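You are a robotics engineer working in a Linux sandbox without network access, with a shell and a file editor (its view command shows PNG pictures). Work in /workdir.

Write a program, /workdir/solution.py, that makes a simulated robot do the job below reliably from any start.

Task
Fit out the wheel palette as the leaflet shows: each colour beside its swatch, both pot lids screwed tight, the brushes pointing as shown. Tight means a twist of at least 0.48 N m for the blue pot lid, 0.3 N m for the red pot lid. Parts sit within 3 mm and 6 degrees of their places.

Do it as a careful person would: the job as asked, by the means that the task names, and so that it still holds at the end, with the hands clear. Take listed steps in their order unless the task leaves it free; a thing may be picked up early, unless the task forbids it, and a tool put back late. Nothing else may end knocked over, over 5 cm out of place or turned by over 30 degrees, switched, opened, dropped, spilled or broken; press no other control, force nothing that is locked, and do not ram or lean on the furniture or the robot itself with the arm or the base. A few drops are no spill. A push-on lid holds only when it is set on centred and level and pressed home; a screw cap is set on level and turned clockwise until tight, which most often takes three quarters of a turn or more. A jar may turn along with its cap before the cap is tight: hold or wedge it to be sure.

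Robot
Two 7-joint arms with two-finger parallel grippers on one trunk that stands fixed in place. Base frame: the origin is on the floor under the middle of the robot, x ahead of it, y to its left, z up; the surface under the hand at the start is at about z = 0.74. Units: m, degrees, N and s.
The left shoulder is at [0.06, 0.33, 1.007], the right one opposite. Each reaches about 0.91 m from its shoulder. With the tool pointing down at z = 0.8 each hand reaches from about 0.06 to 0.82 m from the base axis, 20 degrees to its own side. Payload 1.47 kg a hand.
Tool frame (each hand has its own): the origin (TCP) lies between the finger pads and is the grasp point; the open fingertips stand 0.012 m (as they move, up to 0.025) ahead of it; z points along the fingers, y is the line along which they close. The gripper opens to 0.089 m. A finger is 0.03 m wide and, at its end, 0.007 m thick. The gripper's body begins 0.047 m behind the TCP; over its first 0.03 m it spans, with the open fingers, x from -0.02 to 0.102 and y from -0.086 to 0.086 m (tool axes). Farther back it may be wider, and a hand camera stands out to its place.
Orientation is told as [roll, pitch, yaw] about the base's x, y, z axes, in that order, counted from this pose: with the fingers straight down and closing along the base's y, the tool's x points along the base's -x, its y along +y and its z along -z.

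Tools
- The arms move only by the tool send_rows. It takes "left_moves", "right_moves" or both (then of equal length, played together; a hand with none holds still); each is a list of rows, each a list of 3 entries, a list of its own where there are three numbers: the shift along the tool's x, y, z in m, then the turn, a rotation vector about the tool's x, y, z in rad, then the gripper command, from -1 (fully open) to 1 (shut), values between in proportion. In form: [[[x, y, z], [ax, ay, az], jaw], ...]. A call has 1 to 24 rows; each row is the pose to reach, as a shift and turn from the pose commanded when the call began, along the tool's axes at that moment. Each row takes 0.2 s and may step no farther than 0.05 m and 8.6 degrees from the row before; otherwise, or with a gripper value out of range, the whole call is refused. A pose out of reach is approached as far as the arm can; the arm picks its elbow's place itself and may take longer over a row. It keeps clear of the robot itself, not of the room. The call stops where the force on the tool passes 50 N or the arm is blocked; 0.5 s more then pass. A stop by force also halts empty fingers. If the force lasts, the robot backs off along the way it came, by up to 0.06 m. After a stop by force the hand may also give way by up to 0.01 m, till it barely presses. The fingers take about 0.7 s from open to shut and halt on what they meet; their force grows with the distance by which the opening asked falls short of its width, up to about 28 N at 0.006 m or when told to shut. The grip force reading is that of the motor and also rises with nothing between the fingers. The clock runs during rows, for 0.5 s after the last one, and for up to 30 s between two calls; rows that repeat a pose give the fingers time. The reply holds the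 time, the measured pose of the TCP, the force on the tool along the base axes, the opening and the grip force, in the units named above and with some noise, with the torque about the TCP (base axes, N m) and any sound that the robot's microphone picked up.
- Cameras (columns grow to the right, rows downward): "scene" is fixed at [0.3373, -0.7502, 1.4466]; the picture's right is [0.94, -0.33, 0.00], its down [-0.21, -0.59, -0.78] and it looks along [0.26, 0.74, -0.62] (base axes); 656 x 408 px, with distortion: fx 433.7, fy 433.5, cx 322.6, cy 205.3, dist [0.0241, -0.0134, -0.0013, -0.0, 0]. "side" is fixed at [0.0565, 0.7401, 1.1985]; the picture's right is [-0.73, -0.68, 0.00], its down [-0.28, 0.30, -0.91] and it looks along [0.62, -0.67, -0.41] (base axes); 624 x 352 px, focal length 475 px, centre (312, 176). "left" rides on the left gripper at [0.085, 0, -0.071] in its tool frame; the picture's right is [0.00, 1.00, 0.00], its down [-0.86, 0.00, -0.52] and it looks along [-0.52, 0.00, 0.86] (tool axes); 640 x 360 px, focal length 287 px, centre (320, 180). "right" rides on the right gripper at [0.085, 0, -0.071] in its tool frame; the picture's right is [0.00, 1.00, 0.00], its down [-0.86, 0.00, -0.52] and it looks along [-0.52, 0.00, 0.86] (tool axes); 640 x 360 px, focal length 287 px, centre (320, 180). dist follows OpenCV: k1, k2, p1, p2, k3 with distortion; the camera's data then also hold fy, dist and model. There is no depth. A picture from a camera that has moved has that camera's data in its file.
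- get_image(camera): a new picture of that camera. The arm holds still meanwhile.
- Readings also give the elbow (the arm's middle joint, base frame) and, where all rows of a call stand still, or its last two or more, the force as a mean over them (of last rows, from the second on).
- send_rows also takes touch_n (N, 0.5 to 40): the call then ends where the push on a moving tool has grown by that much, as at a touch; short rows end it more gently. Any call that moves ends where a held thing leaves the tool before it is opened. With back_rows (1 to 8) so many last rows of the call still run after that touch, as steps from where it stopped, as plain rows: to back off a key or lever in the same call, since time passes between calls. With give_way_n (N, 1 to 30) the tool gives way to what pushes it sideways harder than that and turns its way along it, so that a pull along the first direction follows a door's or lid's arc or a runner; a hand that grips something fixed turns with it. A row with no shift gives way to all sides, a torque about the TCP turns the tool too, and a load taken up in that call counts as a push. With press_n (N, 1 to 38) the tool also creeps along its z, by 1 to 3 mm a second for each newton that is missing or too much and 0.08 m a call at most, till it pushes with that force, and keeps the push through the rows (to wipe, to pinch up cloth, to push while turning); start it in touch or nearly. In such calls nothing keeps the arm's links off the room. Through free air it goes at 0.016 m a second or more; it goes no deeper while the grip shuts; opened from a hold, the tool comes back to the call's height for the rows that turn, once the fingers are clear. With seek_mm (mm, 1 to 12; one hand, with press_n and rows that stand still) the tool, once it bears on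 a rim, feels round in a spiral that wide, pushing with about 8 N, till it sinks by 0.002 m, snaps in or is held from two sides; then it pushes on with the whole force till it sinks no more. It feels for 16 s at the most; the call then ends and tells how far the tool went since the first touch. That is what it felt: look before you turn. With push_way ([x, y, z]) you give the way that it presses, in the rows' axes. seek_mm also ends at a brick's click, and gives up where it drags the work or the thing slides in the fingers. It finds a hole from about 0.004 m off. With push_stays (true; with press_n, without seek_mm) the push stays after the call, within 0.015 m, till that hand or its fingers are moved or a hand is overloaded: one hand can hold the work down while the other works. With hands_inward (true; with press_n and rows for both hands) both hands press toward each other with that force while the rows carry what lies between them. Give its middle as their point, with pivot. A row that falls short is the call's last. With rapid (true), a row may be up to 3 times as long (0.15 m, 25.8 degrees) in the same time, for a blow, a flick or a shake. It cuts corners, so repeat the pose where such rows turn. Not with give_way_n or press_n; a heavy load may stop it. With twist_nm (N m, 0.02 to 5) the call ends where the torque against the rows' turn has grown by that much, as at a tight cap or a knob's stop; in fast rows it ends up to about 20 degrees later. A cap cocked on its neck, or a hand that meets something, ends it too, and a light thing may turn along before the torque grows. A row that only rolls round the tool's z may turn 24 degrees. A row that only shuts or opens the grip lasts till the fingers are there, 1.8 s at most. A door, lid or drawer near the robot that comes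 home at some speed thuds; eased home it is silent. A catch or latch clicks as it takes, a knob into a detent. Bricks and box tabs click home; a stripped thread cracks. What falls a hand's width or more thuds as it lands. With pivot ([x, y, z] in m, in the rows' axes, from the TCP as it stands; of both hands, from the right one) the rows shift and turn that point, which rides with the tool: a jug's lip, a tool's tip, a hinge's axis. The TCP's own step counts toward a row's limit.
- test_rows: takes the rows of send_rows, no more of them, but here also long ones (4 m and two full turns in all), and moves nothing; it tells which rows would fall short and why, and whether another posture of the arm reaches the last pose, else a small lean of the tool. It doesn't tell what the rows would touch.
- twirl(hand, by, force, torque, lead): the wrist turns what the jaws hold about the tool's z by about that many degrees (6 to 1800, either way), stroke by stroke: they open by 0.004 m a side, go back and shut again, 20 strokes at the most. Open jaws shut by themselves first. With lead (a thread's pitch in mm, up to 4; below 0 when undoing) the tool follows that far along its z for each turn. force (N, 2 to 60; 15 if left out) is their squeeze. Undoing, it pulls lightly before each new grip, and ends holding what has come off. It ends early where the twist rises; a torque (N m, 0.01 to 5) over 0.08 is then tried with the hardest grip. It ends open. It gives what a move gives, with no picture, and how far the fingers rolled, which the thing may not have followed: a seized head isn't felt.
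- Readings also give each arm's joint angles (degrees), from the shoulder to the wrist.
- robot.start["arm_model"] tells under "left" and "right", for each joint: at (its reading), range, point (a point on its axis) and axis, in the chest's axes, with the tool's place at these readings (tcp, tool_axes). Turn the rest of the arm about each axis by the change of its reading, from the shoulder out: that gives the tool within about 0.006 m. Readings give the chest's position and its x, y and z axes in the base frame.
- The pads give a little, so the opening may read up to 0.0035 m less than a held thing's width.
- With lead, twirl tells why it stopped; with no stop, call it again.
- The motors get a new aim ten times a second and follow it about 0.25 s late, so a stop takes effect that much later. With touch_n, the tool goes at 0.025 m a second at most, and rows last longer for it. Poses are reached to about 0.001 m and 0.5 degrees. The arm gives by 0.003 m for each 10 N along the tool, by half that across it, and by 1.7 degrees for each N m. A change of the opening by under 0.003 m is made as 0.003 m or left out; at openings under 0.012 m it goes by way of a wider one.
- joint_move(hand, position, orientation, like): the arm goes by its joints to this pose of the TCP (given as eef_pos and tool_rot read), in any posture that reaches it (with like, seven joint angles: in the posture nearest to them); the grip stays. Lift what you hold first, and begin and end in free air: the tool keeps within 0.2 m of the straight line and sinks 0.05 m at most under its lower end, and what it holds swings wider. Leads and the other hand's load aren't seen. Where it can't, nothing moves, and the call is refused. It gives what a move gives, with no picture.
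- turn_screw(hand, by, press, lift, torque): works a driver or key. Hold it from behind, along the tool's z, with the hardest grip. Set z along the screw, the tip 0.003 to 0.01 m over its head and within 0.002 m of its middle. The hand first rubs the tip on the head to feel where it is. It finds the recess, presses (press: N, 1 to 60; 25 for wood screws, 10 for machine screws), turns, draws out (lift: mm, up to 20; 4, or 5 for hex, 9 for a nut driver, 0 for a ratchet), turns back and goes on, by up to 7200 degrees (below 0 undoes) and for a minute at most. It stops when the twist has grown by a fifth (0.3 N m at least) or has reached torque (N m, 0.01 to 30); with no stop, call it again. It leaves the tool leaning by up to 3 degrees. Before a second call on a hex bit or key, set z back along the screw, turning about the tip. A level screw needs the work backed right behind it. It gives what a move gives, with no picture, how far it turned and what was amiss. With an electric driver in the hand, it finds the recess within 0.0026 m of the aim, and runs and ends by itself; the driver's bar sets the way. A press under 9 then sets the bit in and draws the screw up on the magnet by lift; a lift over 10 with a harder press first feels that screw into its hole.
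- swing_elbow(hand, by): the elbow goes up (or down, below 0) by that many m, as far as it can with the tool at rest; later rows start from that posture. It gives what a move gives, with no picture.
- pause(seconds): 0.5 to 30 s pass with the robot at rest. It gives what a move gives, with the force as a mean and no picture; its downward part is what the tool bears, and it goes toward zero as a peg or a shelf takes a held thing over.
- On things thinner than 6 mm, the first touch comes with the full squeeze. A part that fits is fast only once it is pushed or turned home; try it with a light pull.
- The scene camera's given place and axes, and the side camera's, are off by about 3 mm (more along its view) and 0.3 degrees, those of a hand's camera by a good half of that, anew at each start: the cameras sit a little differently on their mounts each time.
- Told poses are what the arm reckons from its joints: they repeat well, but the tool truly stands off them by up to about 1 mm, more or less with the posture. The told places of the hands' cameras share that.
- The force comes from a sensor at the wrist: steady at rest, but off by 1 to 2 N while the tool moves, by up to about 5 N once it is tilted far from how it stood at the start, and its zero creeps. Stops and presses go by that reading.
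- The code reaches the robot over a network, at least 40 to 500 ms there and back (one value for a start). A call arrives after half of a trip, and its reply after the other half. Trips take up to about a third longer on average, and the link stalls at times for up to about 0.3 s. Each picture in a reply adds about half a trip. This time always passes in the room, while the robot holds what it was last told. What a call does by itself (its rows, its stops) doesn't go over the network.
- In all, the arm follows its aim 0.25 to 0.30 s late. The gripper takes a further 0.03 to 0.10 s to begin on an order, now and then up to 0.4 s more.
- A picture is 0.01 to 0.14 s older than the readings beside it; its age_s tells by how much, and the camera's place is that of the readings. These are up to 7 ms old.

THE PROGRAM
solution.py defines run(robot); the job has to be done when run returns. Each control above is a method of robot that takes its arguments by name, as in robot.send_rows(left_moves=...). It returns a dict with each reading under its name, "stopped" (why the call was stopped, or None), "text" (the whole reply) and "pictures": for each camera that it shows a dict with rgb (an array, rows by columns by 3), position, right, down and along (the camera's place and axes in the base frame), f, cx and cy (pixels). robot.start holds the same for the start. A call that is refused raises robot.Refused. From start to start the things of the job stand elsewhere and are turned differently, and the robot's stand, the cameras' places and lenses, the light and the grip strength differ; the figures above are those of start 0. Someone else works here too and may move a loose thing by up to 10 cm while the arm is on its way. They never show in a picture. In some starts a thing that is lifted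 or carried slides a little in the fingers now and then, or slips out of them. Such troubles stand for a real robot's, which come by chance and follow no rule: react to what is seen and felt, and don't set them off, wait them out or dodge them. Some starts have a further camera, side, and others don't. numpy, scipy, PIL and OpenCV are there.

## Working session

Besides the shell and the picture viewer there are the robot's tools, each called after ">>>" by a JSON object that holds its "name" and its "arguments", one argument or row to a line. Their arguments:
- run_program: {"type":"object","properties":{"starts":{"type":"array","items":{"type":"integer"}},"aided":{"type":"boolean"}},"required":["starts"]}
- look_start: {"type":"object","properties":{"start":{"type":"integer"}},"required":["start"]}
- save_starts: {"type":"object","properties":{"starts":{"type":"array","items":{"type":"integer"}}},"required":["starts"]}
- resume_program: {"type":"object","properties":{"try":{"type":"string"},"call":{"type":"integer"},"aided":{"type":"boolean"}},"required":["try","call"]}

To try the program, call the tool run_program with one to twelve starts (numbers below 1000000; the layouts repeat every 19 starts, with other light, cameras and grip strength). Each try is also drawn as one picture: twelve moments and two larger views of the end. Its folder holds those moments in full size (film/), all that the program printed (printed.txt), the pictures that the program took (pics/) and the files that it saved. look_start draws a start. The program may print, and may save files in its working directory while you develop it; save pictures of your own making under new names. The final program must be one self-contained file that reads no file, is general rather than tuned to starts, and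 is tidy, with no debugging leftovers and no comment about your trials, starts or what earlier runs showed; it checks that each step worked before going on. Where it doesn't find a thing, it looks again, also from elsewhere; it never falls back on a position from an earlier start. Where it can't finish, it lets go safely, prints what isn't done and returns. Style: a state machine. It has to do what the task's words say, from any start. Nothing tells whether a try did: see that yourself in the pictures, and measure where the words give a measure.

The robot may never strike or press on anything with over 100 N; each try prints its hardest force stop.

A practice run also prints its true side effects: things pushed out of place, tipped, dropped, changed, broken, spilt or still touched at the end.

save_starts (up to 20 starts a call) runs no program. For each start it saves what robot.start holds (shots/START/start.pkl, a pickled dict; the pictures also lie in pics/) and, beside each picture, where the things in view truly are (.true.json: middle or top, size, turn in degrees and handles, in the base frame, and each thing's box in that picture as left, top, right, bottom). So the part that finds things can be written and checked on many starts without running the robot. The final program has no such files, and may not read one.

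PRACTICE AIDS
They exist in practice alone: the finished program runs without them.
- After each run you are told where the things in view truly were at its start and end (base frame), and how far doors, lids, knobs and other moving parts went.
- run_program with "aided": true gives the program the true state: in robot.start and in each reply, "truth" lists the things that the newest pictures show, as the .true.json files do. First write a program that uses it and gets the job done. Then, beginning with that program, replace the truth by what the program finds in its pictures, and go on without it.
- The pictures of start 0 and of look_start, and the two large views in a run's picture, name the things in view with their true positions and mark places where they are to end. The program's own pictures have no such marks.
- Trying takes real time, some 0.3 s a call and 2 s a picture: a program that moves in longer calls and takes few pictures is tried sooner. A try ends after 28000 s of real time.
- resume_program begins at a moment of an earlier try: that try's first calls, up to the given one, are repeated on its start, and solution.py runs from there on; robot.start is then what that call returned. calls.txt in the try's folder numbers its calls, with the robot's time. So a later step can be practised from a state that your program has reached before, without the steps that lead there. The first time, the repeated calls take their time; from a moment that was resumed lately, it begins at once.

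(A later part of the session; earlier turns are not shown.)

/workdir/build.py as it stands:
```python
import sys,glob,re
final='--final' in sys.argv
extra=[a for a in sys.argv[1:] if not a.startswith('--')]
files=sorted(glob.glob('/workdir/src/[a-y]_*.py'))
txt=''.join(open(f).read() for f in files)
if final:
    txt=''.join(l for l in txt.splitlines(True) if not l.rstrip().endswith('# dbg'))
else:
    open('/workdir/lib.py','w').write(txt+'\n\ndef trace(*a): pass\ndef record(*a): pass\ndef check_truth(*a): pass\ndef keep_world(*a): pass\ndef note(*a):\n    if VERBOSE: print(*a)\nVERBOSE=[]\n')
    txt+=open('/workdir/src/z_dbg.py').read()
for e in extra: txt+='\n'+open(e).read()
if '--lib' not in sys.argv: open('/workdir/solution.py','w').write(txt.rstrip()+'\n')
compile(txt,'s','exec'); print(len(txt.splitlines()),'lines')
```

```bash
cd /workdir && cat src/d_arm.py src/e_plan.py
```

```text
# ---------------------------------------------------------------------------- arms

FULL_OPENING = 0.0888
UPPER_ARM, FOREARM, FOREARM_KINK = 0.2977, 0.3512, 12.75
WRIST_OFFSET, HAND_LENGTH = 0.076, 0.247
SHOULDER = (0.06, 0.33, 1.007)
WORK_REACH = 0.632
ROWS_PER_CALL = 20


def fingertip(opening):
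    """How far the fingertips stand ahead of the TCP at this opening."""
    return np.sqrt(0.055 ** 2 - (opening / 2 - 0.0089) ** 2) - 0.03


def spaced(poses, stride):
    """Evenly spaced poses along these, from one step after the first on, within the limits of a row."""
    steps = np.array([difference(start, end) for start, end in zip(poses, poses[1:])])
    marks = np.cumsum([0, *np.max(np.linalg.norm(steps, axis=2) / (stride, 7.8), axis=1) + 1e-9])
    between = np.interp(np.linspace(0, marks[-1], int(marks[-1]) + 2)[1:-1], marks, np.arange(len(poses)))
    return [poses[k] @ shift(*share * steps[k, 0]) @ turn(share * steps[k, 1])
            for k, share in zip(between.astype(int), between % 1)] + poses[-1:]


class Arm:
    """One arm with its gripper and camera. `aim` follows the pose that the robot was told."""

    def __init__(self, robot, side):
        self.robot, self.side = robot, side
        self.sign = 1 if side == "left" else -1
        self.shoulder = np.multiply(SHOULDER, (1, self.sign, 1))
        self.reply = robot.start
        self.aim = self.pose
        self.opening = FULL_OPENING
        self.lens = Lens()

    def reading(self, name):
        return np.array(self.reply[f"{self.side}_{name}"], float)

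    @property
    def pose(self):
        rotation = Rotation.from_euler("xyz", self.reading("tool_rot"), degrees=True)
        return shift(*self.reading("eef_pos")) @ turn(rotation.as_rotvec(degrees=True)) @ TOOL_DOWN

    @property
    def width(self):
        return float(self.reading("width"))

    def load(self, point):
        """The force on the tool and its torque about this point."""
        force = self.reading("ft_force")
        return np.array([force, self.reading("moment") + np.cross(self.reading("eef_pos") - point, force)])

    def _wrist(self, position, axis):
        """The arm's stretch, the wrist's bend and the two tool directions that roll counts from."""
        line = position - HAND_LENGTH * axis - self.shoulder
        wrist = line - WRIST_OFFSET * unit(line - dot(line, axis)[..., None] * axis)
        stretch = np.linalg.norm(wrist, axis=-1)
        cosine = (stretch ** 2 + FOREARM ** 2 - UPPER_ARM ** 2) / (2 * stretch * FOREARM)
        dip = np.arccos(np.clip(cosine, -1, 1)) - np.arcsin(wrist[..., 2] / stretch)
        dip = (dip + np.radians(FOREARM_KINK))[..., None]
        outward = unit(line * (1, 1, 0))
        forearm = outward * np.cos(dip) - UP * np.sin(dip)
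        ahead = unit(forearm - dot(forearm, axis)[..., None] * axis)
        bend = angle_between(forearm, axis) * np.sign(dot(ahead, outward))
        return stretch, bend, ahead, self.sign * np.cross(ahead, axis)

    def posture(self, poses):
        """Stretch, wrist bend and roll; the last joint stops near rolls of 0 and 360."""
        stretch, bend, ahead, aside = self._wrist(poses[..., :3, 3], poses[..., :3, 2])
        facing = -poses[..., :3, 0]
        return stretch, bend, np.degrees(np.arctan2(dot(facing, aside), dot(facing, ahead))) % 360

    def compose(self, position, roll, axis=-UP):
        """The tool pose with this TCP, roll and finger direction."""
        position = np.asarray(position, float)
        _, _, ahead, aside = self._wrist(position, axis)
        across = -np.cos(np.radians(roll)) * ahead - np.sin(np.radians(roll)) * aside
        pose = shift(*position)
        pose[:3, :3] = np.column_stack([across, np.cross(axis, across), axis])
        return pose

    def strain(self, poses):
        """How awkward these poses are for the arm; infinite where it can't take them."""
        stretch, bend, roll = self.posture(poses)
        spare = np.minimum(roll, 360 - roll) * np.sin(np.radians(bend))
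        cost = (np.maximum(stretch - 0.605, 0) / 0.02) ** 2
        cost = cost + (np.maximum(30 - spare, 0) / 15) ** 2 + (np.maximum(30 - bend, 0) / 12) ** 2
        return np.where((stretch < WORK_REACH) & (bend > 14) & (spare > 11), cost, np.inf)

    def path(self, goal, stride=0.045):
        """Rows along the straight line to the goal.

        The roll goes the way that the wrist allows, and a leaning tool is
        righted wherever the wrist would otherwise stretch out straight.
        """
        start = self.aim
        felt = self.reading("joint angles")[6] + 180
        (_, first_bend, first), (_, last_bend, last) = self.posture(start), self.posture(goal)
        first = felt + (first - felt + 180) % 360 - 180
        if abs((last - first + 180) % 360 - 180) < 10:
            last = first + (last - first + 180) % 360 - 180
        poses, righting = [start], np.linspace(0, 1, 41)[:, None]
        for k in np.linspace(0, 1, 17)[1:-1]:
            axis, position = ((1 - k) * start + k * goal)[:3, 2:].T
            axes = unit((1 - righting) * axis - righting * UP)
            bent = self._wrist(position, axes)[1] > min(28, first_bend - 1, last_bend - 1)
            poses.append(self.compose(position, (1 - k) * first + k * last, axes[bent.argmax()]))
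        return spaced(poses + [goal], stride)

    def follow(self, poses, **options):
        """Play these poses as rows. Tells whether the last one was reached without a stop."""
        jaw = float(np.clip(1 - 2 * self.opening / FULL_OPENING, -1, 1))
        for first in range(0, len(poses), ROWS_PER_CALL):
            batch = poses[first:first + ROWS_PER_CALL]
            steps = [difference(self.aim, pose) for pose in batch]
            rows = [[move.tolist(), np.radians(spin).tolist(), jaw] for move, spin in steps]
            try:
                self.reply = self.robot.send_rows(**{f"{self.side}_moves": rows}, **options)
            except self.robot.Refused:
                note('REFUSED')  # dbg
                self.aim = self.pose
                return False
            trace(self, batch, options)  # dbg
            miss, twist = np.linalg.norm(difference(batch[-1], self.pose), axis=1)
            if "on the row" in (self.reply["stopped"] or ""):
                line = unit((batch[-1] - self.aim)[:3, 3])
                self.aim = shift(*line * dot((self.pose - self.aim)[:3, 3], line)) @ self.aim
                return False
            if self.reply["stopped"] or miss > 0.005 or twist > 3:
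                self.aim = self.pose
                return False
            self.aim = batch[-1]
        return True

    def move(self, goal, stride=0.045, **options):
        return self.follow(self.path(goal, stride), **options)

    def settle_at(self, goal, **options):
        """Move through free air and come to rest; the reading then corrects the drift of `aim`."""
        for _ in range(3):
            self.follow(self.path(goal) + [goal, goal], **options)
            if self.reply["stopped"]:
                return False
            move, spin = difference(goal, self.pose)
            if np.linalg.norm(move) < 0.002 and np.linalg.norm(spin) < 1.5:
                self.aim = goal @ shift(*0.4 * move) @ turn(0.4 * spin)
                return True
            self.aim = self.pose
        return False

    @property
    def wound(self):
        """How far the first and the third joint have turned against each other."""
        return abs(self.reading("joint angles")[2])

    def unwind(self):
        """Take the plain posture for the present pose, in free air."""
        like = self.reading("joint angles") * (1, 0, 0, 1, 0, 1, 1)
        like[0] = -self.sign * bearing(self.aim[:3, 3] - self.shoulder)
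        try:
            self.reply = self.robot.joint_move(hand=self.side, position=self.reading("eef_pos").tolist(),
                                               orientation=self.reading("tool_rot").tolist(), like=like.tolist())
        except self.robot.Refused:
            note('REFUSED unwind')  # dbg
            return
        trace(self, [self.aim], 'unwind')  # dbg
        self.aim = self.pose

    def set_opening(self, opening):
        self.opening = min(opening, FULL_OPENING)
        self.follow([self.aim])

    def look(self):
        reply = self.robot.get_image(camera=self.side)
        picture = reply["pictures"][self.side]
        record(self, picture, reply)  # dbg
        return View(picture, self.lens, self.pose, self.width)

    def viewpoint(self, point, roll, height):
        """A pose from which the camera looks down on the point, or the nearest one in reach."""
        position = np.array([point[0], point[1], height])
        position += (0.06 - 0.3 * (height - point[2])) * -self.compose(position, roll)[:3, 0]
        while self.posture(self.compose(position, roll))[0] > WORK_REACH - 0.01:
            position -= 0.005 * unit((position - self.shoulder) * (1, 1, 0))
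        return self.compose(position, roll)


# ---------------------------------------------------------------------------- planning

PICK_PLAY, PLACE_PLAY = 0.010, 0.005    # how much wider than a part the fingers open
TRAVEL_HEIGHT = 0.063                   # over the table; clear of any loose part
STEEPEST = 56                           # how far the tool may lean from upright


def gripper_points(width, play):
    """Points on the underside of the gripper as it opens from this width by the play."""
    ends = [(width / 2, 0.0), ((width + play) / 2 + 0.002, 0.0)]
    flank = [((width + play) / 2 + out, back)
             for out, back in ((0.007, 0.0), (0.0085, 0.017), (0.01, 0.035), (0.02, 0.046), (0.033, 0.057))]
    fingers = [(x, side * y, fingertip(width) - back)
               for x in np.linspace(-0.015, 0.015, 5) for side in (-1, 1) for y, back in ends + flank]
    half = (width + play) / 2 + 0.042
    body = grid(np.linspace(-0.02, 0.102, 7), np.linspace(-half, half, 7), [-0.047])
    neck = grid([-0.05], (-0.04, 0.0, 0.04), (-0.08, -0.11, -0.14))
    return np.vstack([fingers, body, neck, circle(0.07, -0.24, 6)])


def carried(poses, points):
    return points @ poses[:, :3, :3].transpose(0, 2, 1) + poses[:, None, :3, 3]


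def headroom(poses, points, relief, margin):
    """For each tool pose, the least height of the tool's points over the relief."""
    world = carried(poses, points)
    return np.min(world[..., 2] - relief.height(world, margin), axis=1)


def lift_for(poses, points, relief, table):
    """How far these tool poses must be raised for the tool's points to pass over everything."""
    world = carried(np.array(poses), points)
    floor = np.maximum(relief.height(world, 0.008) + 0.012, table + TRAVEL_HEIGHT)
    return max(0.0, float(np.max(floor - world[..., 2])))


@cache
def grasps_of(shape):
    """Tool poses on a part in its own frame, and their costs."""
    poses, costs = [], []
    for rank, grip in enumerate(shape.grips):
        for lean in np.arange(-30, 31, 5) if shape.lying else np.arange(-90, 91, 5):
            if shape.lying:
                tips = [shift(z=BRUSH_GRIP) @ turn((0, lean + way, 0)) @ TOOL_DOWN @ shift(z=grip) for way in (90, -90)]
            else:   # a leaning finger holds the part near its lower corner, and reaches past its axis
                corner, past = 0.007 * np.clip(lean / 20, -1, 1), 0.005 * abs(lean / 90) ** 3
                tips = [turn(UP * spin) @ shift(z=grip) @ turn((0, lean, 0)) @ TOOL_DOWN @ shift(aside, 0.0, past)
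                        for spin in (range(0, 90, 5) if shape.foot else (0,))
                        for aside in (corner, 0.2 * corner)[:1 + (35 <= abs(lean) <= 55)]]
            poses += [tip @ shift(z=-fingertip(shape.grip_width)) for tip in tips]
            costs += [1.2 * rank + (lean / 15) ** 2] * len(tips)
    poses, costs = np.array(poses), np.array(costs)
    if shape.foot or shape.lying:
        return poses, costs
    return np.vstack([poses, shape.reversed(np.eye(4)) @ poses]), np.append(costs, costs + 1)


@cache
def spins_of(shape):
    """The turns about a part's axis that leave it looking the same."""
    return np.array([turn(UP * spin) for spin in range(0, 360, 90 if shape.foot else 5)])


def pose_costs(arm, shape, poses, relief, picking):
    """What it costs the arm to pick or place a part with these tool poses; infinite if it can't."""
    tilt = angle_between(poses[..., :3, 2], -UP)
    costs = np.where(tilt < STEEPEST, (tilt / 25) ** 2 + (poses[..., 2, 1] / 0.2) ** 2, np.inf)
    left = costs < 30
    costs[~left] = np.inf
    costs[left] += np.maximum(arm.strain(poses[left]), arm.strain(raised(poses[left], 0.045)))
    costs[left] += abs(arm.posture(poses[left])[2] - 80) / 400
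    points = gripper_points(shape.grip_width, PICK_PLAY if picking else PLACE_PLAY)
    for margin, room, fine in ((0.001, 0.0008, np.inf), (0.002, 0.001, 3.0), (0.004 + 0.002 * picking, 0.0018, 1.5)):
        left = np.isfinite(costs)
        if left.any():
            costs[left] += np.where(headroom(poses[left], points, relief, margin) < room, fine, 0.0)
    return costs


def cheapest_spins(arm, shape, pose, grasps, relief, picking):
    """For each grasp, the cheapest tool pose on a part that has this pose, and its cost."""
    poses = pose @ spins_of(shape)[None] @ grasps[:, None]
    costs = pose_costs(arm, shape, poses, relief, picking)
    best = np.arange(len(grasps)), costs.argmin(axis=1)
    return poses[best], costs[best]


@dataclass
class Transfer:
    """One arm's way of taking a part and putting it down."""
    arm: Arm
    pick: np.ndarray
    place: np.ndarray
    goal: np.ndarray          # the part's pose afterwards
    cost: float
    final: bool = True        # the goal is the part's place on the palette


def plan_transfer(arms, shape, start, goals, relief):
    """The cheapest way of taking a part from one pose to one of the goals, or None."""
    grasps, grasp_costs = grasps_of(shape)
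    best = None
    for arm in arms:
        picks, pick_costs = cheapest_spins(arm, shape, start, grasps, relief, True)
        usable = np.isfinite(pick_costs)
        for goal in goals if usable.any() else ():
            places, place_costs = cheapest_spins(arm, shape, goal, grasps[usable], relief, False)
            costs = (grasp_costs + pick_costs)[usable] + place_costs
            k = costs.argmin()
            if costs[k] < (best.cost if best else np.inf):
                best = Transfer(arm, picks[usable][k], places[k], goal, costs[k])
    return best


def place_for(arm, shape, held, goal, relief):
    """The tool pose that brings a held part to the goal with little turning, or None."""
    poses = goal @ spins_of(shape) @ np.linalg.inv(held)
    turning = np.array([np.linalg.norm(difference(arm.aim, pose)[1]) for pose in poses])
    costs = pose_costs(arm, shape, poses, relief, False) + np.minimum(turning / 5, 2 + turning / 200)
    return poses[costs.argmin()] if np.isfinite(costs.min()) else None


def free_spots(world, part, relief, near):
    """Poses on clear, level ground where the part may wait, the nearest to these points first."""
    shape = part.shape
    points = apply(world.mat, grid(np.arange(-0.27, 0.12, 0.02), np.arange(-0.36, 0.37, 0.02), [0.0]))
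    points[:, 2] = relief.height(points)
    detour = sum(np.linalg.norm(points - point, axis=1) for point in near) + 0.3 * abs(points[:, 0] - 0.5)
    spots = []
    for point in points[np.argsort(detour)]:
        for yaw in (0, 90, 180, 270) if shape.lying else (0,):
            pose = shift(*point) @ turn(UP * yaw) @ turn((-90 * shape.lying, 0, 0))
            heights = apply(pose, np.vstack([shape.hull, np.outer(np.linspace(shape.z[0], shape.z[-1], 12), UP)]))
            level = np.ptp(relief.height(heights + circle(0.008, count=4)[:, None])) < 0.001
            if level and point[2] < world.table + 0.01 and relief.height(heights, 0.025).max() < world.table + 0.01:
                if all(np.linalg.norm(point - spot[:3, 3]) > 0.05 or yaw for spot in spots):
                    spots.append(resting(shape, pose, point[2] + 0.004 * shape.lying))    # room for the fingertips
        if len(spots) >= 16:
            break
    return spots


def plan_righting(arms, shape, start, spots, relief):
    """A transfer that lets a fallen part tip upright on a free spot, or else lays it on its side there."""
    for tilt in (0.6 * np.degrees(np.arctan2(shape.radius, shape.middle[2])), 90):
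        goals = [resting(shape, turn_on_spot(shape, spot, lean), spot[2, 3])
                 for spot in spots[:5] for lean in tilt * heading(np.arange(0, 360, 45))]
        transfer = plan_transfer(arms, shape, start, goals, relief)
        if transfer:
            return replace(transfer, final=False)
    return None


def plan_part(arms, world, part):
    """The next transfer of a part: to its place, or by way of a free spot if that is much easier."""
    shape, relief, goal = part.shape, world.relief(without=part), world.goal(part)
    fallen = tilt_of(shape, part.pose) > 50
    best = None if fallen else plan_transfer(arms, shape, part.pose, [goal], relief)
    lowest = best.cost if best else np.inf
    spots = free_spots(world, part, relief, (part.middle, goal[:3, 3])) if lowest > 9 else []
    for spot in [] if fallen else spots:
        first = plan_transfer(arms, shape, part.pose, [spot], relief)
        second = first and plan_transfer(arms, shape, spot, [goal], relief)
        if second and first.cost / 2 + second.cost + 4 < lowest:
            best, lowest = replace(first, final=False), first.cost / 2 + second.cost + 4
            if lowest < 9:
                break
    return best if best or shape.lying else plan_righting(arms, shape, part.pose, spots, relief)


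@dataclass
class Stroke:
    """One arm's way of turning a lid clockwise."""
    arm: Arm
    start: np.ndarray         # the tool's pose in the lid's frame
    span: float

    def pose(self, lid_pose, angle):
        return lid_pose @ turn(-UP * angle) @ self.start


def plan_stroke(arms, lid, relief):
    """The best stroke on a lid, or None."""
    grasps, grasp_costs = grasps_of(lid.shape)
    starts = spins_of(lid.shape)[None, ::-1] @ grasps[:, None]
    best, lowest = None, np.inf
    for arm in arms:
        costs = pose_costs(arm, lid.shape, lid.pose @ starts, relief, True) + grasp_costs[:, None]
        costs[abs(arm.posture(lid.pose @ starts)[2] - 180) > 150] = np.inf
        for steps in (24, 18, 12, 8):
            worst = np.max([np.roll(costs, -k, axis=1) for k in range(steps + 1)], axis=0) + 48 / steps
            if worst.min() < lowest:
                best, lowest = Stroke(arm, starts.reshape(-1, 4, 4)[worst.argmin()], 5 * steps), worst.min()
    return best
```

```bash
cd /workdir && cat src/f_job.py src/z_dbg.py
```

```text
# ---------------------------------------------------------------------------- the job

TOUCH, LIGHT_TOUCH = 5.0, 3.0   # N, at which a descent ends
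MOST_ATTEMPTS = 15              # for each part
RECESS_CONTRAST = 0.17          # from which a face counts as recessed
NUDGE = 0.0007                  # how far a part that bears on a rim is moved before the next descent
NUDGE_TURNS = (0.0, 0.0, 0.0, 1.2, -1.2)
THREAD_FRICTION = 0.04          # N m of the twist that don't tighten a lid
TWIST_MARGIN = 0.11             # N m over the least twist that counts as tight
BEARING_TWIST = 0.1             # N m, from which a lid counts as bearing on its pot
LONGEST_TURN = 840.0            # a lid that is still loose after this hasn't caught its thread


class State(enum.Enum):
    FIND_PALETTE = "find_palette"
    SURVEY = "survey"
    CHOOSE = "choose"
    SEARCH = "search"
    PLAN = "plan"
    APPROACH = "approach"
    GRASP = "grasp"
    CARRY = "carry"
    ALIGN = "align"
    SEAT = "seat"
    SET_ASIDE = "set_aside"
    RELEASE = "release"
    CHECK = "check"
    REACH_LID = "reach_lid"
    TURN_LID = "turn_lid"
    INSPECT = "inspect"
    FINISH = "finish"
    DONE = "done"


class Job:
    """The state machine: each state is a method that gives the next state."""

    def __init__(self, robot):
        self.arms = Arm(robot, "left"), Arm(robot, "right")
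        self.arm = self.arms[0]       # the arm at work; the other one is parked
        self.world = World()
        self.part = None              # the part in work
        self.transfer = self.stroke = None
        self.held = None              # the part's pose in the tool's frame while it is held
        self.wobble = LOCKED          # how unsure its tilt in the fingers is
        self.views = []
        self.inspections = 0

    # Motions

    def travel(self, goal, opening=None):
        """Go up, and on to the goal or, if that is low, to a safe height over it."""
        arm = self.arm
        relief = self.world.relief()
        points = [gripper_points(width, 0.0) for width in (arm.width, opening or arm.width)]
        if self.held is not None:
            points.append(apply(self.held, self.part.shape.hull))

        def lift(poses):
            return lift_for(poses, np.vstack(points), relief, self.world.table)

        end = raised(goal, lift([goal]))
        if not np.allclose(arm.aim[:2], goal[:2], atol=0.003):
            if lift([arm.aim]) > 0.001 and not arm.move(raised(arm.aim, lift([arm.aim]))):
                return False
            arm.opening = opening or arm.opening
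            extra = lift(arm.path(end, 0.012))
            if extra > 0.002 and not (arm.move(raised(arm.aim, extra)) and arm.move(raised(end, extra))):
                return False
        arrived = arm.settle_at(end)
        if opening and opening != arm.opening:
            arm.set_opening(opening)
        return arrived

    def park(self):
        """Take the arm at work out of the way and into its plain posture; tells whether it got there."""
        arm = self.arm
        for _ in range(4):
            parked = self.travel(arm.compose((0.3, 0.6 * arm.sign, 1.0), 45))
            if parked and arm.wound < 25:
                break
            if parked:
                arm.unwind()
        return parked

    def use(self, arm):
        """Put this arm to work, unless the other one can't get out of its way."""
        if (arm is not self.arm or arm.wound > 70) and self.park():
            self.arm = arm
        return arm is self.arm

    def look_from(self, pose):
        self.travel(pose, FULL_OPENING if self.held is None else None)
        return self.arm.look()

    def look_around(self, point, rolls, height):
        point = np.append(point[:2], self.world.table + MAT_THICKNESS)
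        return [self.look_from(self.arm.viewpoint(point, roll, self.world.table + height)) for roll in rolls]

    def sweep(self):
        """Pictures of the palette and of the table on both sides of it, by both hands."""
        centre, views = self.world.palette[:3, 3], []
        for arm in sorted(self.arms, key=lambda arm: arm is not self.arm):
            if not self.use(arm):
                continue
            views += self.look_around(centre, (250, 140, 35), 0.155)
            for ahead, aside, roll in ((-0.18, 0.2, 50), (-0.15, 0.4, 50), (0.04, 0.38, 90), (0.04, 0.24, 90)):
                views += self.look_around(centre + (ahead, arm.sign * aside, 0.0), (roll,), 0.22)
        return views

    def feel_rim(self, point):
        """Press a little on the part; gives the level way from this point to where it bears."""
        arm = self.arm
        arm.follow([arm.aim] * 3)
        before = arm.load(point)
        arm.follow([raised(arm.aim, -0.0022)] * 4)
        force, torque = arm.load(point) - before
        note('   rim', np.round(force, 1), np.round(np.cross(force, torque) / dot(force, force) * 1e3))  # dbg
        return np.cross(force, torque) * (1, 1, 0) / max(dot(force, force), 4.0)

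    # Tests

    def whole_table(self):
        centre = self.world.mat[:2, 3]
        return centre - (0.36, 0.52), centre + (0.24, 0.52)

    def holds(self):
        return abs(self.arm.width - self.part.shape.grip_width) < 0.004

    def height_over(self, pose):
        return self.arm.pose[2, 3] - pose[2, 3]

    def palette_gone(self, views):
        wheel = apply(self.world.palette, HUB + circle(0.05, count=12))
        showing = [view for view in views if view.shows(wheel).mean() > 0.7]
        return bool(showing) and not track_palette(self.world, showing)

    def upside_down(self, pose, view):
        """Whether the held part shows the wrong face. After each such finding, the next must be clearer."""
        part = self.part
        contrast = recess_contrast(part, pose, view) if part.shape.mouth else None
        note('   recess', contrast and round(contrast, 2), round(part.recess_limit, 2))  # dbg
        if contrast is None or not part.recess_limit:
            return False
        wrong = part.shape.mouth * (contrast - part.recess_limit) < 0
        part.recess_limit = (part.recess_limit + contrast) / 2 if wrong else 0.0
        return wrong

    def lost(self):
        """The part is no longer in the fingers; it is looked for under the hand."""
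        note('LOST', self.part.name)  # dbg
        self.part.pose, self.held = shift(*(self.arm.pose @ self.held)[:3, 3]), None
        self.part.recess_limit = RECESS_CONTRAST
        self.arm.set_opening(self.part.shape.grip_width + PLACE_PLAY)
        return State.SEARCH

    # States

    def find_palette(self):
        """Look down on the table from one place after another until the palette shows."""
        world, views = self.world, []
        for arm in self.arms[::-1] if self.held is None else (self.arm,):
            if not self.use(arm):
                continue
            for x, y, roll in ((0.46, 0.08, 35), (0.52, -0.05, 80), (0.5, 0.25, 60), (0.38, 0.05, 80)):
                views.append(self.look_from(arm.compose((x, arm.sign * y, world.table + 0.23), roll)))
                pose = find_palette(views, world.table + MAT_THICKNESS + PLATE_THICKNESS)
                if pose is not None:
                    world.move_palette(pose)
                    self.views = views
                    return State.SURVEY if world.mat is None else State.CHOOSE if self.held is None else State.CARRY
        return State.FINISH

    def survey(self):
        """Set the cameras right on the palette, then find the mat and all parts."""
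        world, views = self.world, self.views + self.sweep()
        world.palette = calibrate(world.palette, views, world.relief())
        world.mat = find_mat(views, world.table + MAT_THICKNESS, world.relief())
        note('calibrated', np.round(world.palette[:3, 3], 4), round(bearing(world.palette[:3, 0]), 2))  # dbg
        update_parts(world, views, *self.whole_table(), on_plate=False)
        return State.CHOOSE

    def choose(self):
        """Take up the next part of the earliest step, from the far side of the palette to the near."""
        waiting = [part for part in self.world.parts
                   if not part.done and part.attempts < MOST_ATTEMPTS and (part.pot is None or part.pot.done)]
        if not waiting:
            return State.INSPECT
        self.part = part = min(waiting, key=lambda part: (part.step, part.attempts // 6, -self.world.goal(part)[0, 3]))
        part.attempts += 1
        return State.SEARCH if part.pose is None else State.REACH_LID if part.seated else State.PLAN

    def search(self):
        """Look again around the part's last pose, and failing that over the whole table."""
        world, part = self.world, self.part
        if part.pose is not None:
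            centre, axis = part.middle, part.pose[:3, 2]
            views = self.look_around(centre, (40, 130, 220), 0.18)
            if not part.seated:
                part.pose = None
            if self.palette_gone(views):
                return State.FIND_PALETTE
            update_parts(world, views, centre[:2] - 0.17, centre[:2] + 0.17, on_plate=True)
            if part.pose is not None and part.shape.mouth and dot(axis, part.pose[:3, 2]) < -0.8:
                part.pose = part.shape.reversed(part.pose)     # the outline doesn't tell its faces apart
        if part.pose is None:
            views = self.sweep()
            if self.palette_gone(views):
                return State.FIND_PALETTE
            update_parts(world, views, *self.whole_table(), on_plate=True)
        if part.pose is None:
            part.attempts += MOST_ATTEMPTS // 3
        return State.CHOOSE

    def plan(self):
        self.transfer = plan_part(sorted(self.arms, key=lambda arm: arm is not self.arm), self.world, self.part)
        return State.APPROACH if self.transfer else State.SEARCH

    def approach(self):
        """Hover over the part, see that it is still there and aim the grasp anew."""
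        world, part, transfer = self.world, self.part, self.transfer
        if not (self.use(transfer.arm) and self.travel(transfer.pick, part.shape.grip_width + PICK_PLAY)):
            self.park()
            return State.CHOOSE
        view, relief = self.arm.look(), world.relief(without=part)
        pose = sight(world, part, part.pose, [view])
        if pose is None:
            return State.SEARCH
        views = [view] + part.views[:3]
        refined, score = match_part(part, pose, views, relief)
        alike = angle_between(refined[:3, 2], pose[:3, 2]) < 40
        part.pose, part.views = refined if alike and score > 0.4 else pose, views
        check_truth(self, 'sighted')  # dbg
        self.transfer = plan_transfer([self.arm], part.shape, part.pose, [transfer.goal], relief)
        if self.transfer is None:
            return State.CHOOSE
        self.transfer.final = transfer.final
        note('   plan', self.arm.side, int(transfer.final), round(self.transfer.cost, 1), [round(angle_between(p[:3, 2], -UP)) for p in (self.transfer.pick, self.transfer.place)])  # dbg
        return State.GRASP

    def grasp(self):
        arm, part, pick = self.arm, self.part, self.transfer.pick
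        if not self.travel(pick, part.shape.grip_width + PICK_PLAY):
            return State.CHOOSE
        arm.move(pick, 0.02, touch_n=TOUCH)
        if self.height_over(pick) > 0.002:
            return State.SEARCH
        arm.set_opening(0.0)
        if not self.holds():
            arm.set_opening(part.shape.grip_width + PICK_PLAY)
            return State.SEARCH
        lag = (arm.pose - pick)[:3, 3]
        self.held = np.linalg.inv(shift(*lag - pick[:3, 1] * dot(lag, pick[:3, 1])) @ pick) @ part.pose
        self.wobble = 3.0 if tilt_of(part.shape, part.pose) > 3 else LOCKED
        if tilt_of(part.shape, part.pose) > 50:
            part.recess_limit = part.recess_limit or RECESS_CONTRAST
        self.world.put(part, None)
        return State.CARRY

    def carry(self):
        arrived = self.travel(self.transfer.place)
        if not arrived and self.holds():
            arrived = self.park() and self.holds() and self.travel(self.transfer.place)
        if not self.holds():
            return self.lost()
        return State.ALIGN if arrived else State.SET_ASIDE

    def align(self):
        """See in one picture how the part lies in the fingers and where its seat is."""
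        world, part, arm, transfer = self.world, self.part, self.arm, self.transfer
        view = arm.look()
        pose = fit_held(part.shape, view.tool @ self.held, view, self.wobble)
        self.held = np.linalg.inv(view.tool) @ pose
        check_truth(self, 'held', pose)  # dbg
        if transfer.final and self.upside_down(pose, view):
            self.held = part.shape.reversed(self.held)
            return State.SET_ASIDE
        if transfer.final:
            for solid in part.shape.solids:
                view.mask(apply(pose, solid))
            if not track_palette(world, [view], part.place[:3, 3] * (1, 1, 0), 0.06):
                part.attempts += 1
                return State.FIND_PALETTE if part.attempts < MOST_ATTEMPTS else State.SET_ASIDE
            transfer.goal = world.goal(part)
        place = place_for(arm, part.shape, self.held, transfer.goal, world.relief())
        if place is None:
            return State.SET_ASIDE
        transfer.place = place
        near = np.hypot(*(place - arm.aim)[:2, 3]) < 0.015 and np.linalg.norm(difference(arm.aim, place)[1]) < 8
        part.attempts += not near
        return State.SEAT if near or part.attempts > MOST_ATTEMPTS else State.CARRY

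    def seat(self):
        """Lower the part until it bears; while that is on the rim, lift it, nudge it and try again."""
        arm, part, transfer = self.arm, self.part, self.transfer
        depth, play = (part.depth, 0.5 * part.depth) if transfer.final else (0.0, 0.008)
        foot, offset = transfer.goal[:3, 3] + depth * UP, np.zeros(3)
        self.travel(transfer.place)
        for count, spin in enumerate(NUDGE_TURNS):
            place = shift(*offset) @ about(foot, turn(UP * spin * bool(part.shape.foot))) @ transfer.place
            if arm.settle_at(raised(place, depth + 0.002), touch_n=TOUCH):
                arm.move(raised(place, -0.006), 0.0008, touch_n=LIGHT_TOUCH)
            gap = self.height_over(place)
            note('   gap', round(gap * 1e3, 1), np.round(offset[:2] * 1e3, 1))  # dbg
            if not self.holds():
                return self.lost()
            if gap < play:
                return State.RELEASE
            if gap > depth + 0.003:
                break
            play = max(play, gap - 0.6 * depth)
            if part.shape.lying:    # across the clips, by turns to either side
                offset = transfer.goal[:3, 0] * 0.0012 * (count // 2 + 1) * (-1) ** count
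            else:
                side = self.feel_rim(foot)
                if np.linalg.norm(side) < 0.4 * part.shape.radius:
                    side = heading(np.float64(137.5 * (count + part.attempts)))
                offset += NUDGE * unit(side) * (1 if part.shape.hollow else -1)
            arm.move(raised(arm.aim, 0.004))
        part.attempts, self.wobble = part.attempts + 1, 3.0
        return State.SET_ASIDE if part.attempts % 3 == 0 or part.attempts > MOST_ATTEMPTS else State.CARRY

    def set_aside(self):
        """Aim for a free spot, from which the part can be taken anew."""
        world, part, arm = self.world, self.part, self.arm
        relief, now = world.relief(), arm.aim @ self.held
        spots = free_spots(world, part, relief, (now[:3, 3],))
        part.attempts += not self.transfer.final
        for spot in spots[part.attempts % 2:] if part.attempts < MOST_ATTEMPTS + 3 else ():
            place = place_for(arm, part.shape, self.held, spot, relief)
            if place is not None:
                self.transfer = Transfer(arm, None, place, spot, 0.0, False)
                return State.CARRY
        spot = spots[0] if spots else now
        spot = resting(part.shape, shift(*(spot - now)[:2, 3]) @ now, relief.height(spot[:3, 3]))
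        self.travel(spot @ np.linalg.inv(self.held))
        arm.move(raised(spot @ np.linalg.inv(self.held), -0.005), 0.004, touch_n=TOUCH)
        self.transfer = Transfer(arm, None, arm.aim, spot, 0.0, False)
        return State.RELEASE

    def release(self):
        part, goal = self.part, self.transfer.goal
        self.arm.set_opening(part.shape.grip_width + PLACE_PLAY)
        self.held = None
        self.world.put(part, goal)
        if self.transfer.final:
            return State.CHECK
        return State.CHOOSE if abs(goal[2, 2]) > 0.99 else State.SEARCH     # it may have tipped or rolled

    def check(self):
        """See from above that the part sits in its place."""
        world, part = self.world, self.part
        view = self.look_from(self.arm.aim)
        track_palette(world, [view], part.place[:3, 3] * (1, 1, 0), 0.06)
        pose = sight(world, part, world.goal(part), [view])
        if pose is None:
            return State.SEARCH
        world.put(part, pose, [view])
        check_truth(self, 'placed')  # dbg
        return State.CHOOSE

    def reach_lid(self):
        """Bring the open fingers round a lid that lies on its pot."""
        lid = self.part
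        self.stroke = plan_stroke(sorted(self.arms, key=lambda arm: arm is not self.arm), lid, self.world.relief(without=lid))
        if self.stroke is None:
            return State.SEARCH
        start = self.stroke.pose(lid.pose, 0.0)
        if not (self.use(self.stroke.arm) and self.travel(start, LID.grip_width + PICK_PLAY)):
            self.park()
            return State.CHOOSE
        self.arm.move(start, 0.02, touch_n=TOUCH)
        return State.TURN_LID if self.height_over(start) < 0.002 else State.SEARCH

    def turn_lid(self):
        """One clockwise stroke: steadily while the lid runs freely, then in steps up to the twist asked for."""
        arm, lid, stroke = self.arm, self.part, self.stroke
        before, axis, angle, bears, stalls = lid.turned, lid.pose[:3, 3], 0.0, False, 0

        def turn_to(*angles, **options):
            sunk = [lid.sunk(before + each) - lid.sunk(before) for each in angles]
            return arm.follow([raised(stroke.pose(lid.pose, a), -down) for a, down in zip(angles, sunk)], **options)

        turn_to(0.0, 0.0, 0.0)
        zero = arm.load(axis)
        arm.set_opening(0.0)
        if not self.holds():
            arm.set_opening(LID.grip_width + PICK_PLAY)
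            return State.SEARCH
        while angle < stroke.span - 2 + 12 * bears and lid.twist < lid.torque + TWIST_MARGIN and stalls < 4:
            if bears:
                turn_to(*[angle + 2.0] * 4)
                twist = (arm.load(axis) - zero)[1, 2] - THREAD_FRICTION
                bears, stalls = twist > BEARING_TWIST / 2, stalls + 1 if twist < lid.twist + 0.02 else 0
                lid.twist = max(lid.twist, twist)
                note('   twist', round(before + angle), round(twist, 2))  # dbg
            else:
                bears = not turn_to(*np.arange(angle + 2, stroke.span + 1, 3.0), twist_nm=BEARING_TWIST)
            angle = -rotation_of(arm.aim @ np.linalg.inv(stroke.pose(lid.pose, 0.0)))[2]
        cocked = bears and before + angle < 120
        if cocked:
            turn_to(*np.linspace(angle, 0.0, int(angle / 4) + 2))
        arm.set_opening(LID.grip_width + PICK_PLAY)
        lid.turned = before + angle
        note('   stroke', round(lid.turned), round(lid.twist, 2))  # dbg
        if cocked or (lid.turned > LONGEST_TURN and lid.twist < BEARING_TWIST):
            lid.seated, lid.turned, lid.twist = False, 0.0, 0.0
            return State.CHOOSE
        lid.pose = raised(lid.pose, lid.sunk(before) - lid.sunk(lid.turned))
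        if lid.twist >= lid.torque + TWIST_MARGIN or stalls >= 4:
            return State.CHECK
        arm.follow([stroke.pose(lid.pose, each) for each in np.linspace(angle, 0.0, int(angle / 7.5) + 2)[1:]])
        return State.TURN_LID

    def inspect(self):
        """Look the whole palette over once more; what has left its place is taken up again."""
        world = self.world
        self.inspections += 1
        views = self.look_around(world.palette[:3, 3], (40, 130, 220), 0.2)
        if self.palette_gone(views):
            return State.FIND_PALETTE if self.inspections < 3 else State.FINISH
        update_parts(world, views, world.palette[:2, 3] - 0.22, world.palette[:2, 3] + 0.22, on_plate=True)
        if self.inspections >= 3 or all(part.done for part in world.parts):
            return State.FINISH
        for part in world.parts:
            part.attempts = min(part.attempts, MOST_ATTEMPTS - 5)
        return State.CHOOSE

    def finish(self):
        if self.held is not None:
            self.part.attempts = max(self.part.attempts, MOST_ATTEMPTS)
            return State.SET_ASIDE
        self.park()
        missing = [part.name for part in self.world.parts if not part.done]
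        print("Not done: " + ", ".join(missing) if missing else "The palette is fitted out.")
        return State.DONE


def run(robot):
    job, state = Job(robot), State.FIND_PALETTE
    prepare(job)  # dbg
    while state is not State.DONE:
        note(state.name, job.part.name if job.part else '')  # dbg
        state = getattr(job, state.value)()

import pickle as _pickle
_LOG = open('trace.txt', 'w')
_REC = []


def trace(arm, batch, options):
    r = arm.reply
    s = arm.side
    miss, tw = difference(batch[-1], arm.pose)
    st, bend, roll = arm.posture(arm.pose)
    j = r[s + '_joint angles']
    extra = {k: v for k, v in r.items() if not (k.startswith(('left', 'right', 'chest', 'stopped')) or k in ('text', 'time_s', 'pictures', 'truth'))}
    print(f"  {r['time_s']:7.1f} {s[0]} n{len(batch)} {r[s+'_eef_pos']} {r[s+'_tool_rot']} miss {np.round((arm.pose-batch[-1])[:3,3]*1e3,1)} {np.linalg.norm(tw):.1f} F{r[s+'_ft_force']} M{r[s+'_moment']} w{r[s+'_width']} {r[s+'_finger_force']} st{st:.3f} j6 {j[5]}/{bend:.0f} j7 {j[6]}/{roll-180:.0f} j5 {j[4]} J {j[0]:.0f} {j[1]:.0f} {j[2]:.0f}",
          options or '', (r['stopped'] or '')[:150], extra or '', *__import__('re').findall(r'\(row \d+: [^;]*', r['text'])[:1], file=_LOG, flush=True)


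def record(arm, picture, reply):
    T = reply.get('truth') or []
    _TRUTH.clear()
    _TRUTH.update({t['name']: t for t in (T['things'] if isinstance(T, dict) else T)})
    _REC.append(dict(side=arm.side, pose=arm.pose, width=arm.width, truth=dict(_TRUTH), mount=arm.lens.mount.copy(), cam={k: v for k, v in picture.items() if k != 'rgb'}))
    print('  picture', len(_REC) - 1, arm.side, file=_LOG, flush=True)
    _pickle.dump(_REC, open('views.pkl', 'wb'))


def note(*a):
    print(*a, file=_LOG, flush=True)


_TRUTH = {}
_NAME = {'tape roll': 'masking tape roll', 'blue pot': 'blue water pot', 'red pot': 'red water pot'}


def prepare(job):
    pass


def check_truth(job, tag, pose=None):
    part = job.part
    pose = part.pose if pose is None else pose
    t = _TRUTH.get(_NAME.get(part.name, part.name.replace('cake', 'colour cake')))
    if t and pose is not None:
        note('   TRUTH', np.round((apply(pose, part.shape.middle) - t['centre']) * 1e3, 1), 't', round(tilt_of(part.shape, pose)), t['tilt'], *(('yaw', round(bearing(pose[:3, 0]) % 90, 1), round(t['yaw'] % 90, 1)) if part.shape.foot else ()))


_WORLDS = []


def keep_world(world, views, low, high, on_plate):
    _WORLDS.append(dict(last=len(_REC), count=len(views), low=low, high=high, on_plate=on_plate, palette=world.palette, mat=world.mat,
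                        rests={p.name: r for p, r in world.rests.items()}, parts={p.name: (p.pose, p.seated, p.turned) for p in world.parts}))
    _pickle.dump(_WORLDS, open('worlds.pkl', 'wb'))
```

```bash
cd /workdir && cp -r src old/src_v4 && python build.py && cat an.py seg.sh
```

```text
1818 lines
"""Short report of what was unusual in runs."""
import sys,re,glob,collections
def report(run):
    L=[l.rstrip() for l in open(run+'/trace.txt')]
    st=collections.OrderedDict(); part=None; cur=None; out=[]
    for l in L:
        if l[:1].isupper():
            s,_,part=re.sub(r' \d+ \d+$','',l).partition(' '); cur=s
            if s in('DROP','SEARCH','SET_ASIDE','LOST','FIND_PALETTE','INSPECT','PLAN','REACH_LID','ALIGN'): st.setdefault(part,[]).append({'DROP':'DROP','SEARCH':'S','SET_ASIDE':'ASIDE','LOST':'LOST','FIND_PALETTE':'FINDPAL','INSPECT':'I','PLAN':'P','REACH_LID':'R','ALIGN':'a'}[s])
        m=re.match(r'\s+gap (\S+)',l)
        if m: st.setdefault(part,[]).append(m.group(1))
        m=re.match(r'\s+plan (\w)\w+ (\d) (\S+)',l)
        if m and (m.group(2)=='0' or float(m.group(3))>6): st[part].append(f"{'via' if m.group(2)=='0' else 'c'}{m.group(3)}")
        m=re.match(r'\s+stroke (\S+) (\S+)',l)
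        if m and float(m.group(2))>0: st[part].append(f'T{m.group(1)}:{m.group(2)}')
        if cur=='INSPECT' and l.strip().startswith('found'): out.append('insp:'+re.sub(r'array|np\.\w+|[ ()\[\]]+',' ',l).strip())
    for p,ev in st.items():
        if p and not(len(ev)==3 and ev[:2]==['P','a'] and abs(float(ev[2]))<1.6): out.append(p.replace(' cake','')+':'+' '.join(ev))
    F=[float(x) for l in L for x in re.findall(r' w0\.04[67]\d* (\S+)',l)]
    nf=[l.split('found ')[1].replace(' None','') for l in L[:next((i for i,l in enumerate(L) if l.startswith('CHOOSE')),0)] if 'found' in l and 'None' in l]
    pr=open(run+'/printed.txt').read().strip()[-150:]
    print(run.split('/')[-1],f'grip {max(F or [0]):.0f}',('unseen '+','.join(nf)) if nf else '','|',' | '.join(out),'||',pr)
for a in sys.argv[1:]:
    for r in sorted(glob.glob(f'runs/{a}*'),key=lambda r:int(r.split('start')[1].split('_')[0])): report(r)
#!/bin/bash
# seg.sh run 'part' [width] : compact trace of one part, with stops
awk -v p="$2" '/^[A-Z]/{on=index($0,p)>0} on' $1/trace.txt | grep -v '  seed\|flat' | sed -E 's/^ +[0-9.]+ [lr] n.*(stopped in row [0-9]+ \(\w+ hand\):?|touch)(.{0,40}).*/ @\2/; /^ +[0-9.]+ [lr] n/d; s/picture /#/; s/ (left|right)$//' | grep -v "@_n\|@ the push\|@ the twist" | sed "s/ $2//" | sed 's/np.float64//g; s/array//g; s/np\.//g; s/  */ /g; s/[][(),]//g; s/ 0\./ ./g; s/-0\./-./g; s/  */ /g; s/palette/pal/' | tr '\n' '|' | sed 's/|\([A-Z]\)/\n\1/g' | grep -v '^\(CHOOSE\|PLAN\|RELEASE\|GRASP\|CARRY\|LOST\)[a-z ]*|\?$' | sed 's/| sight [a-z]* [a-z]* [^|]*//g' | cut -c1-${3:-220}
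```

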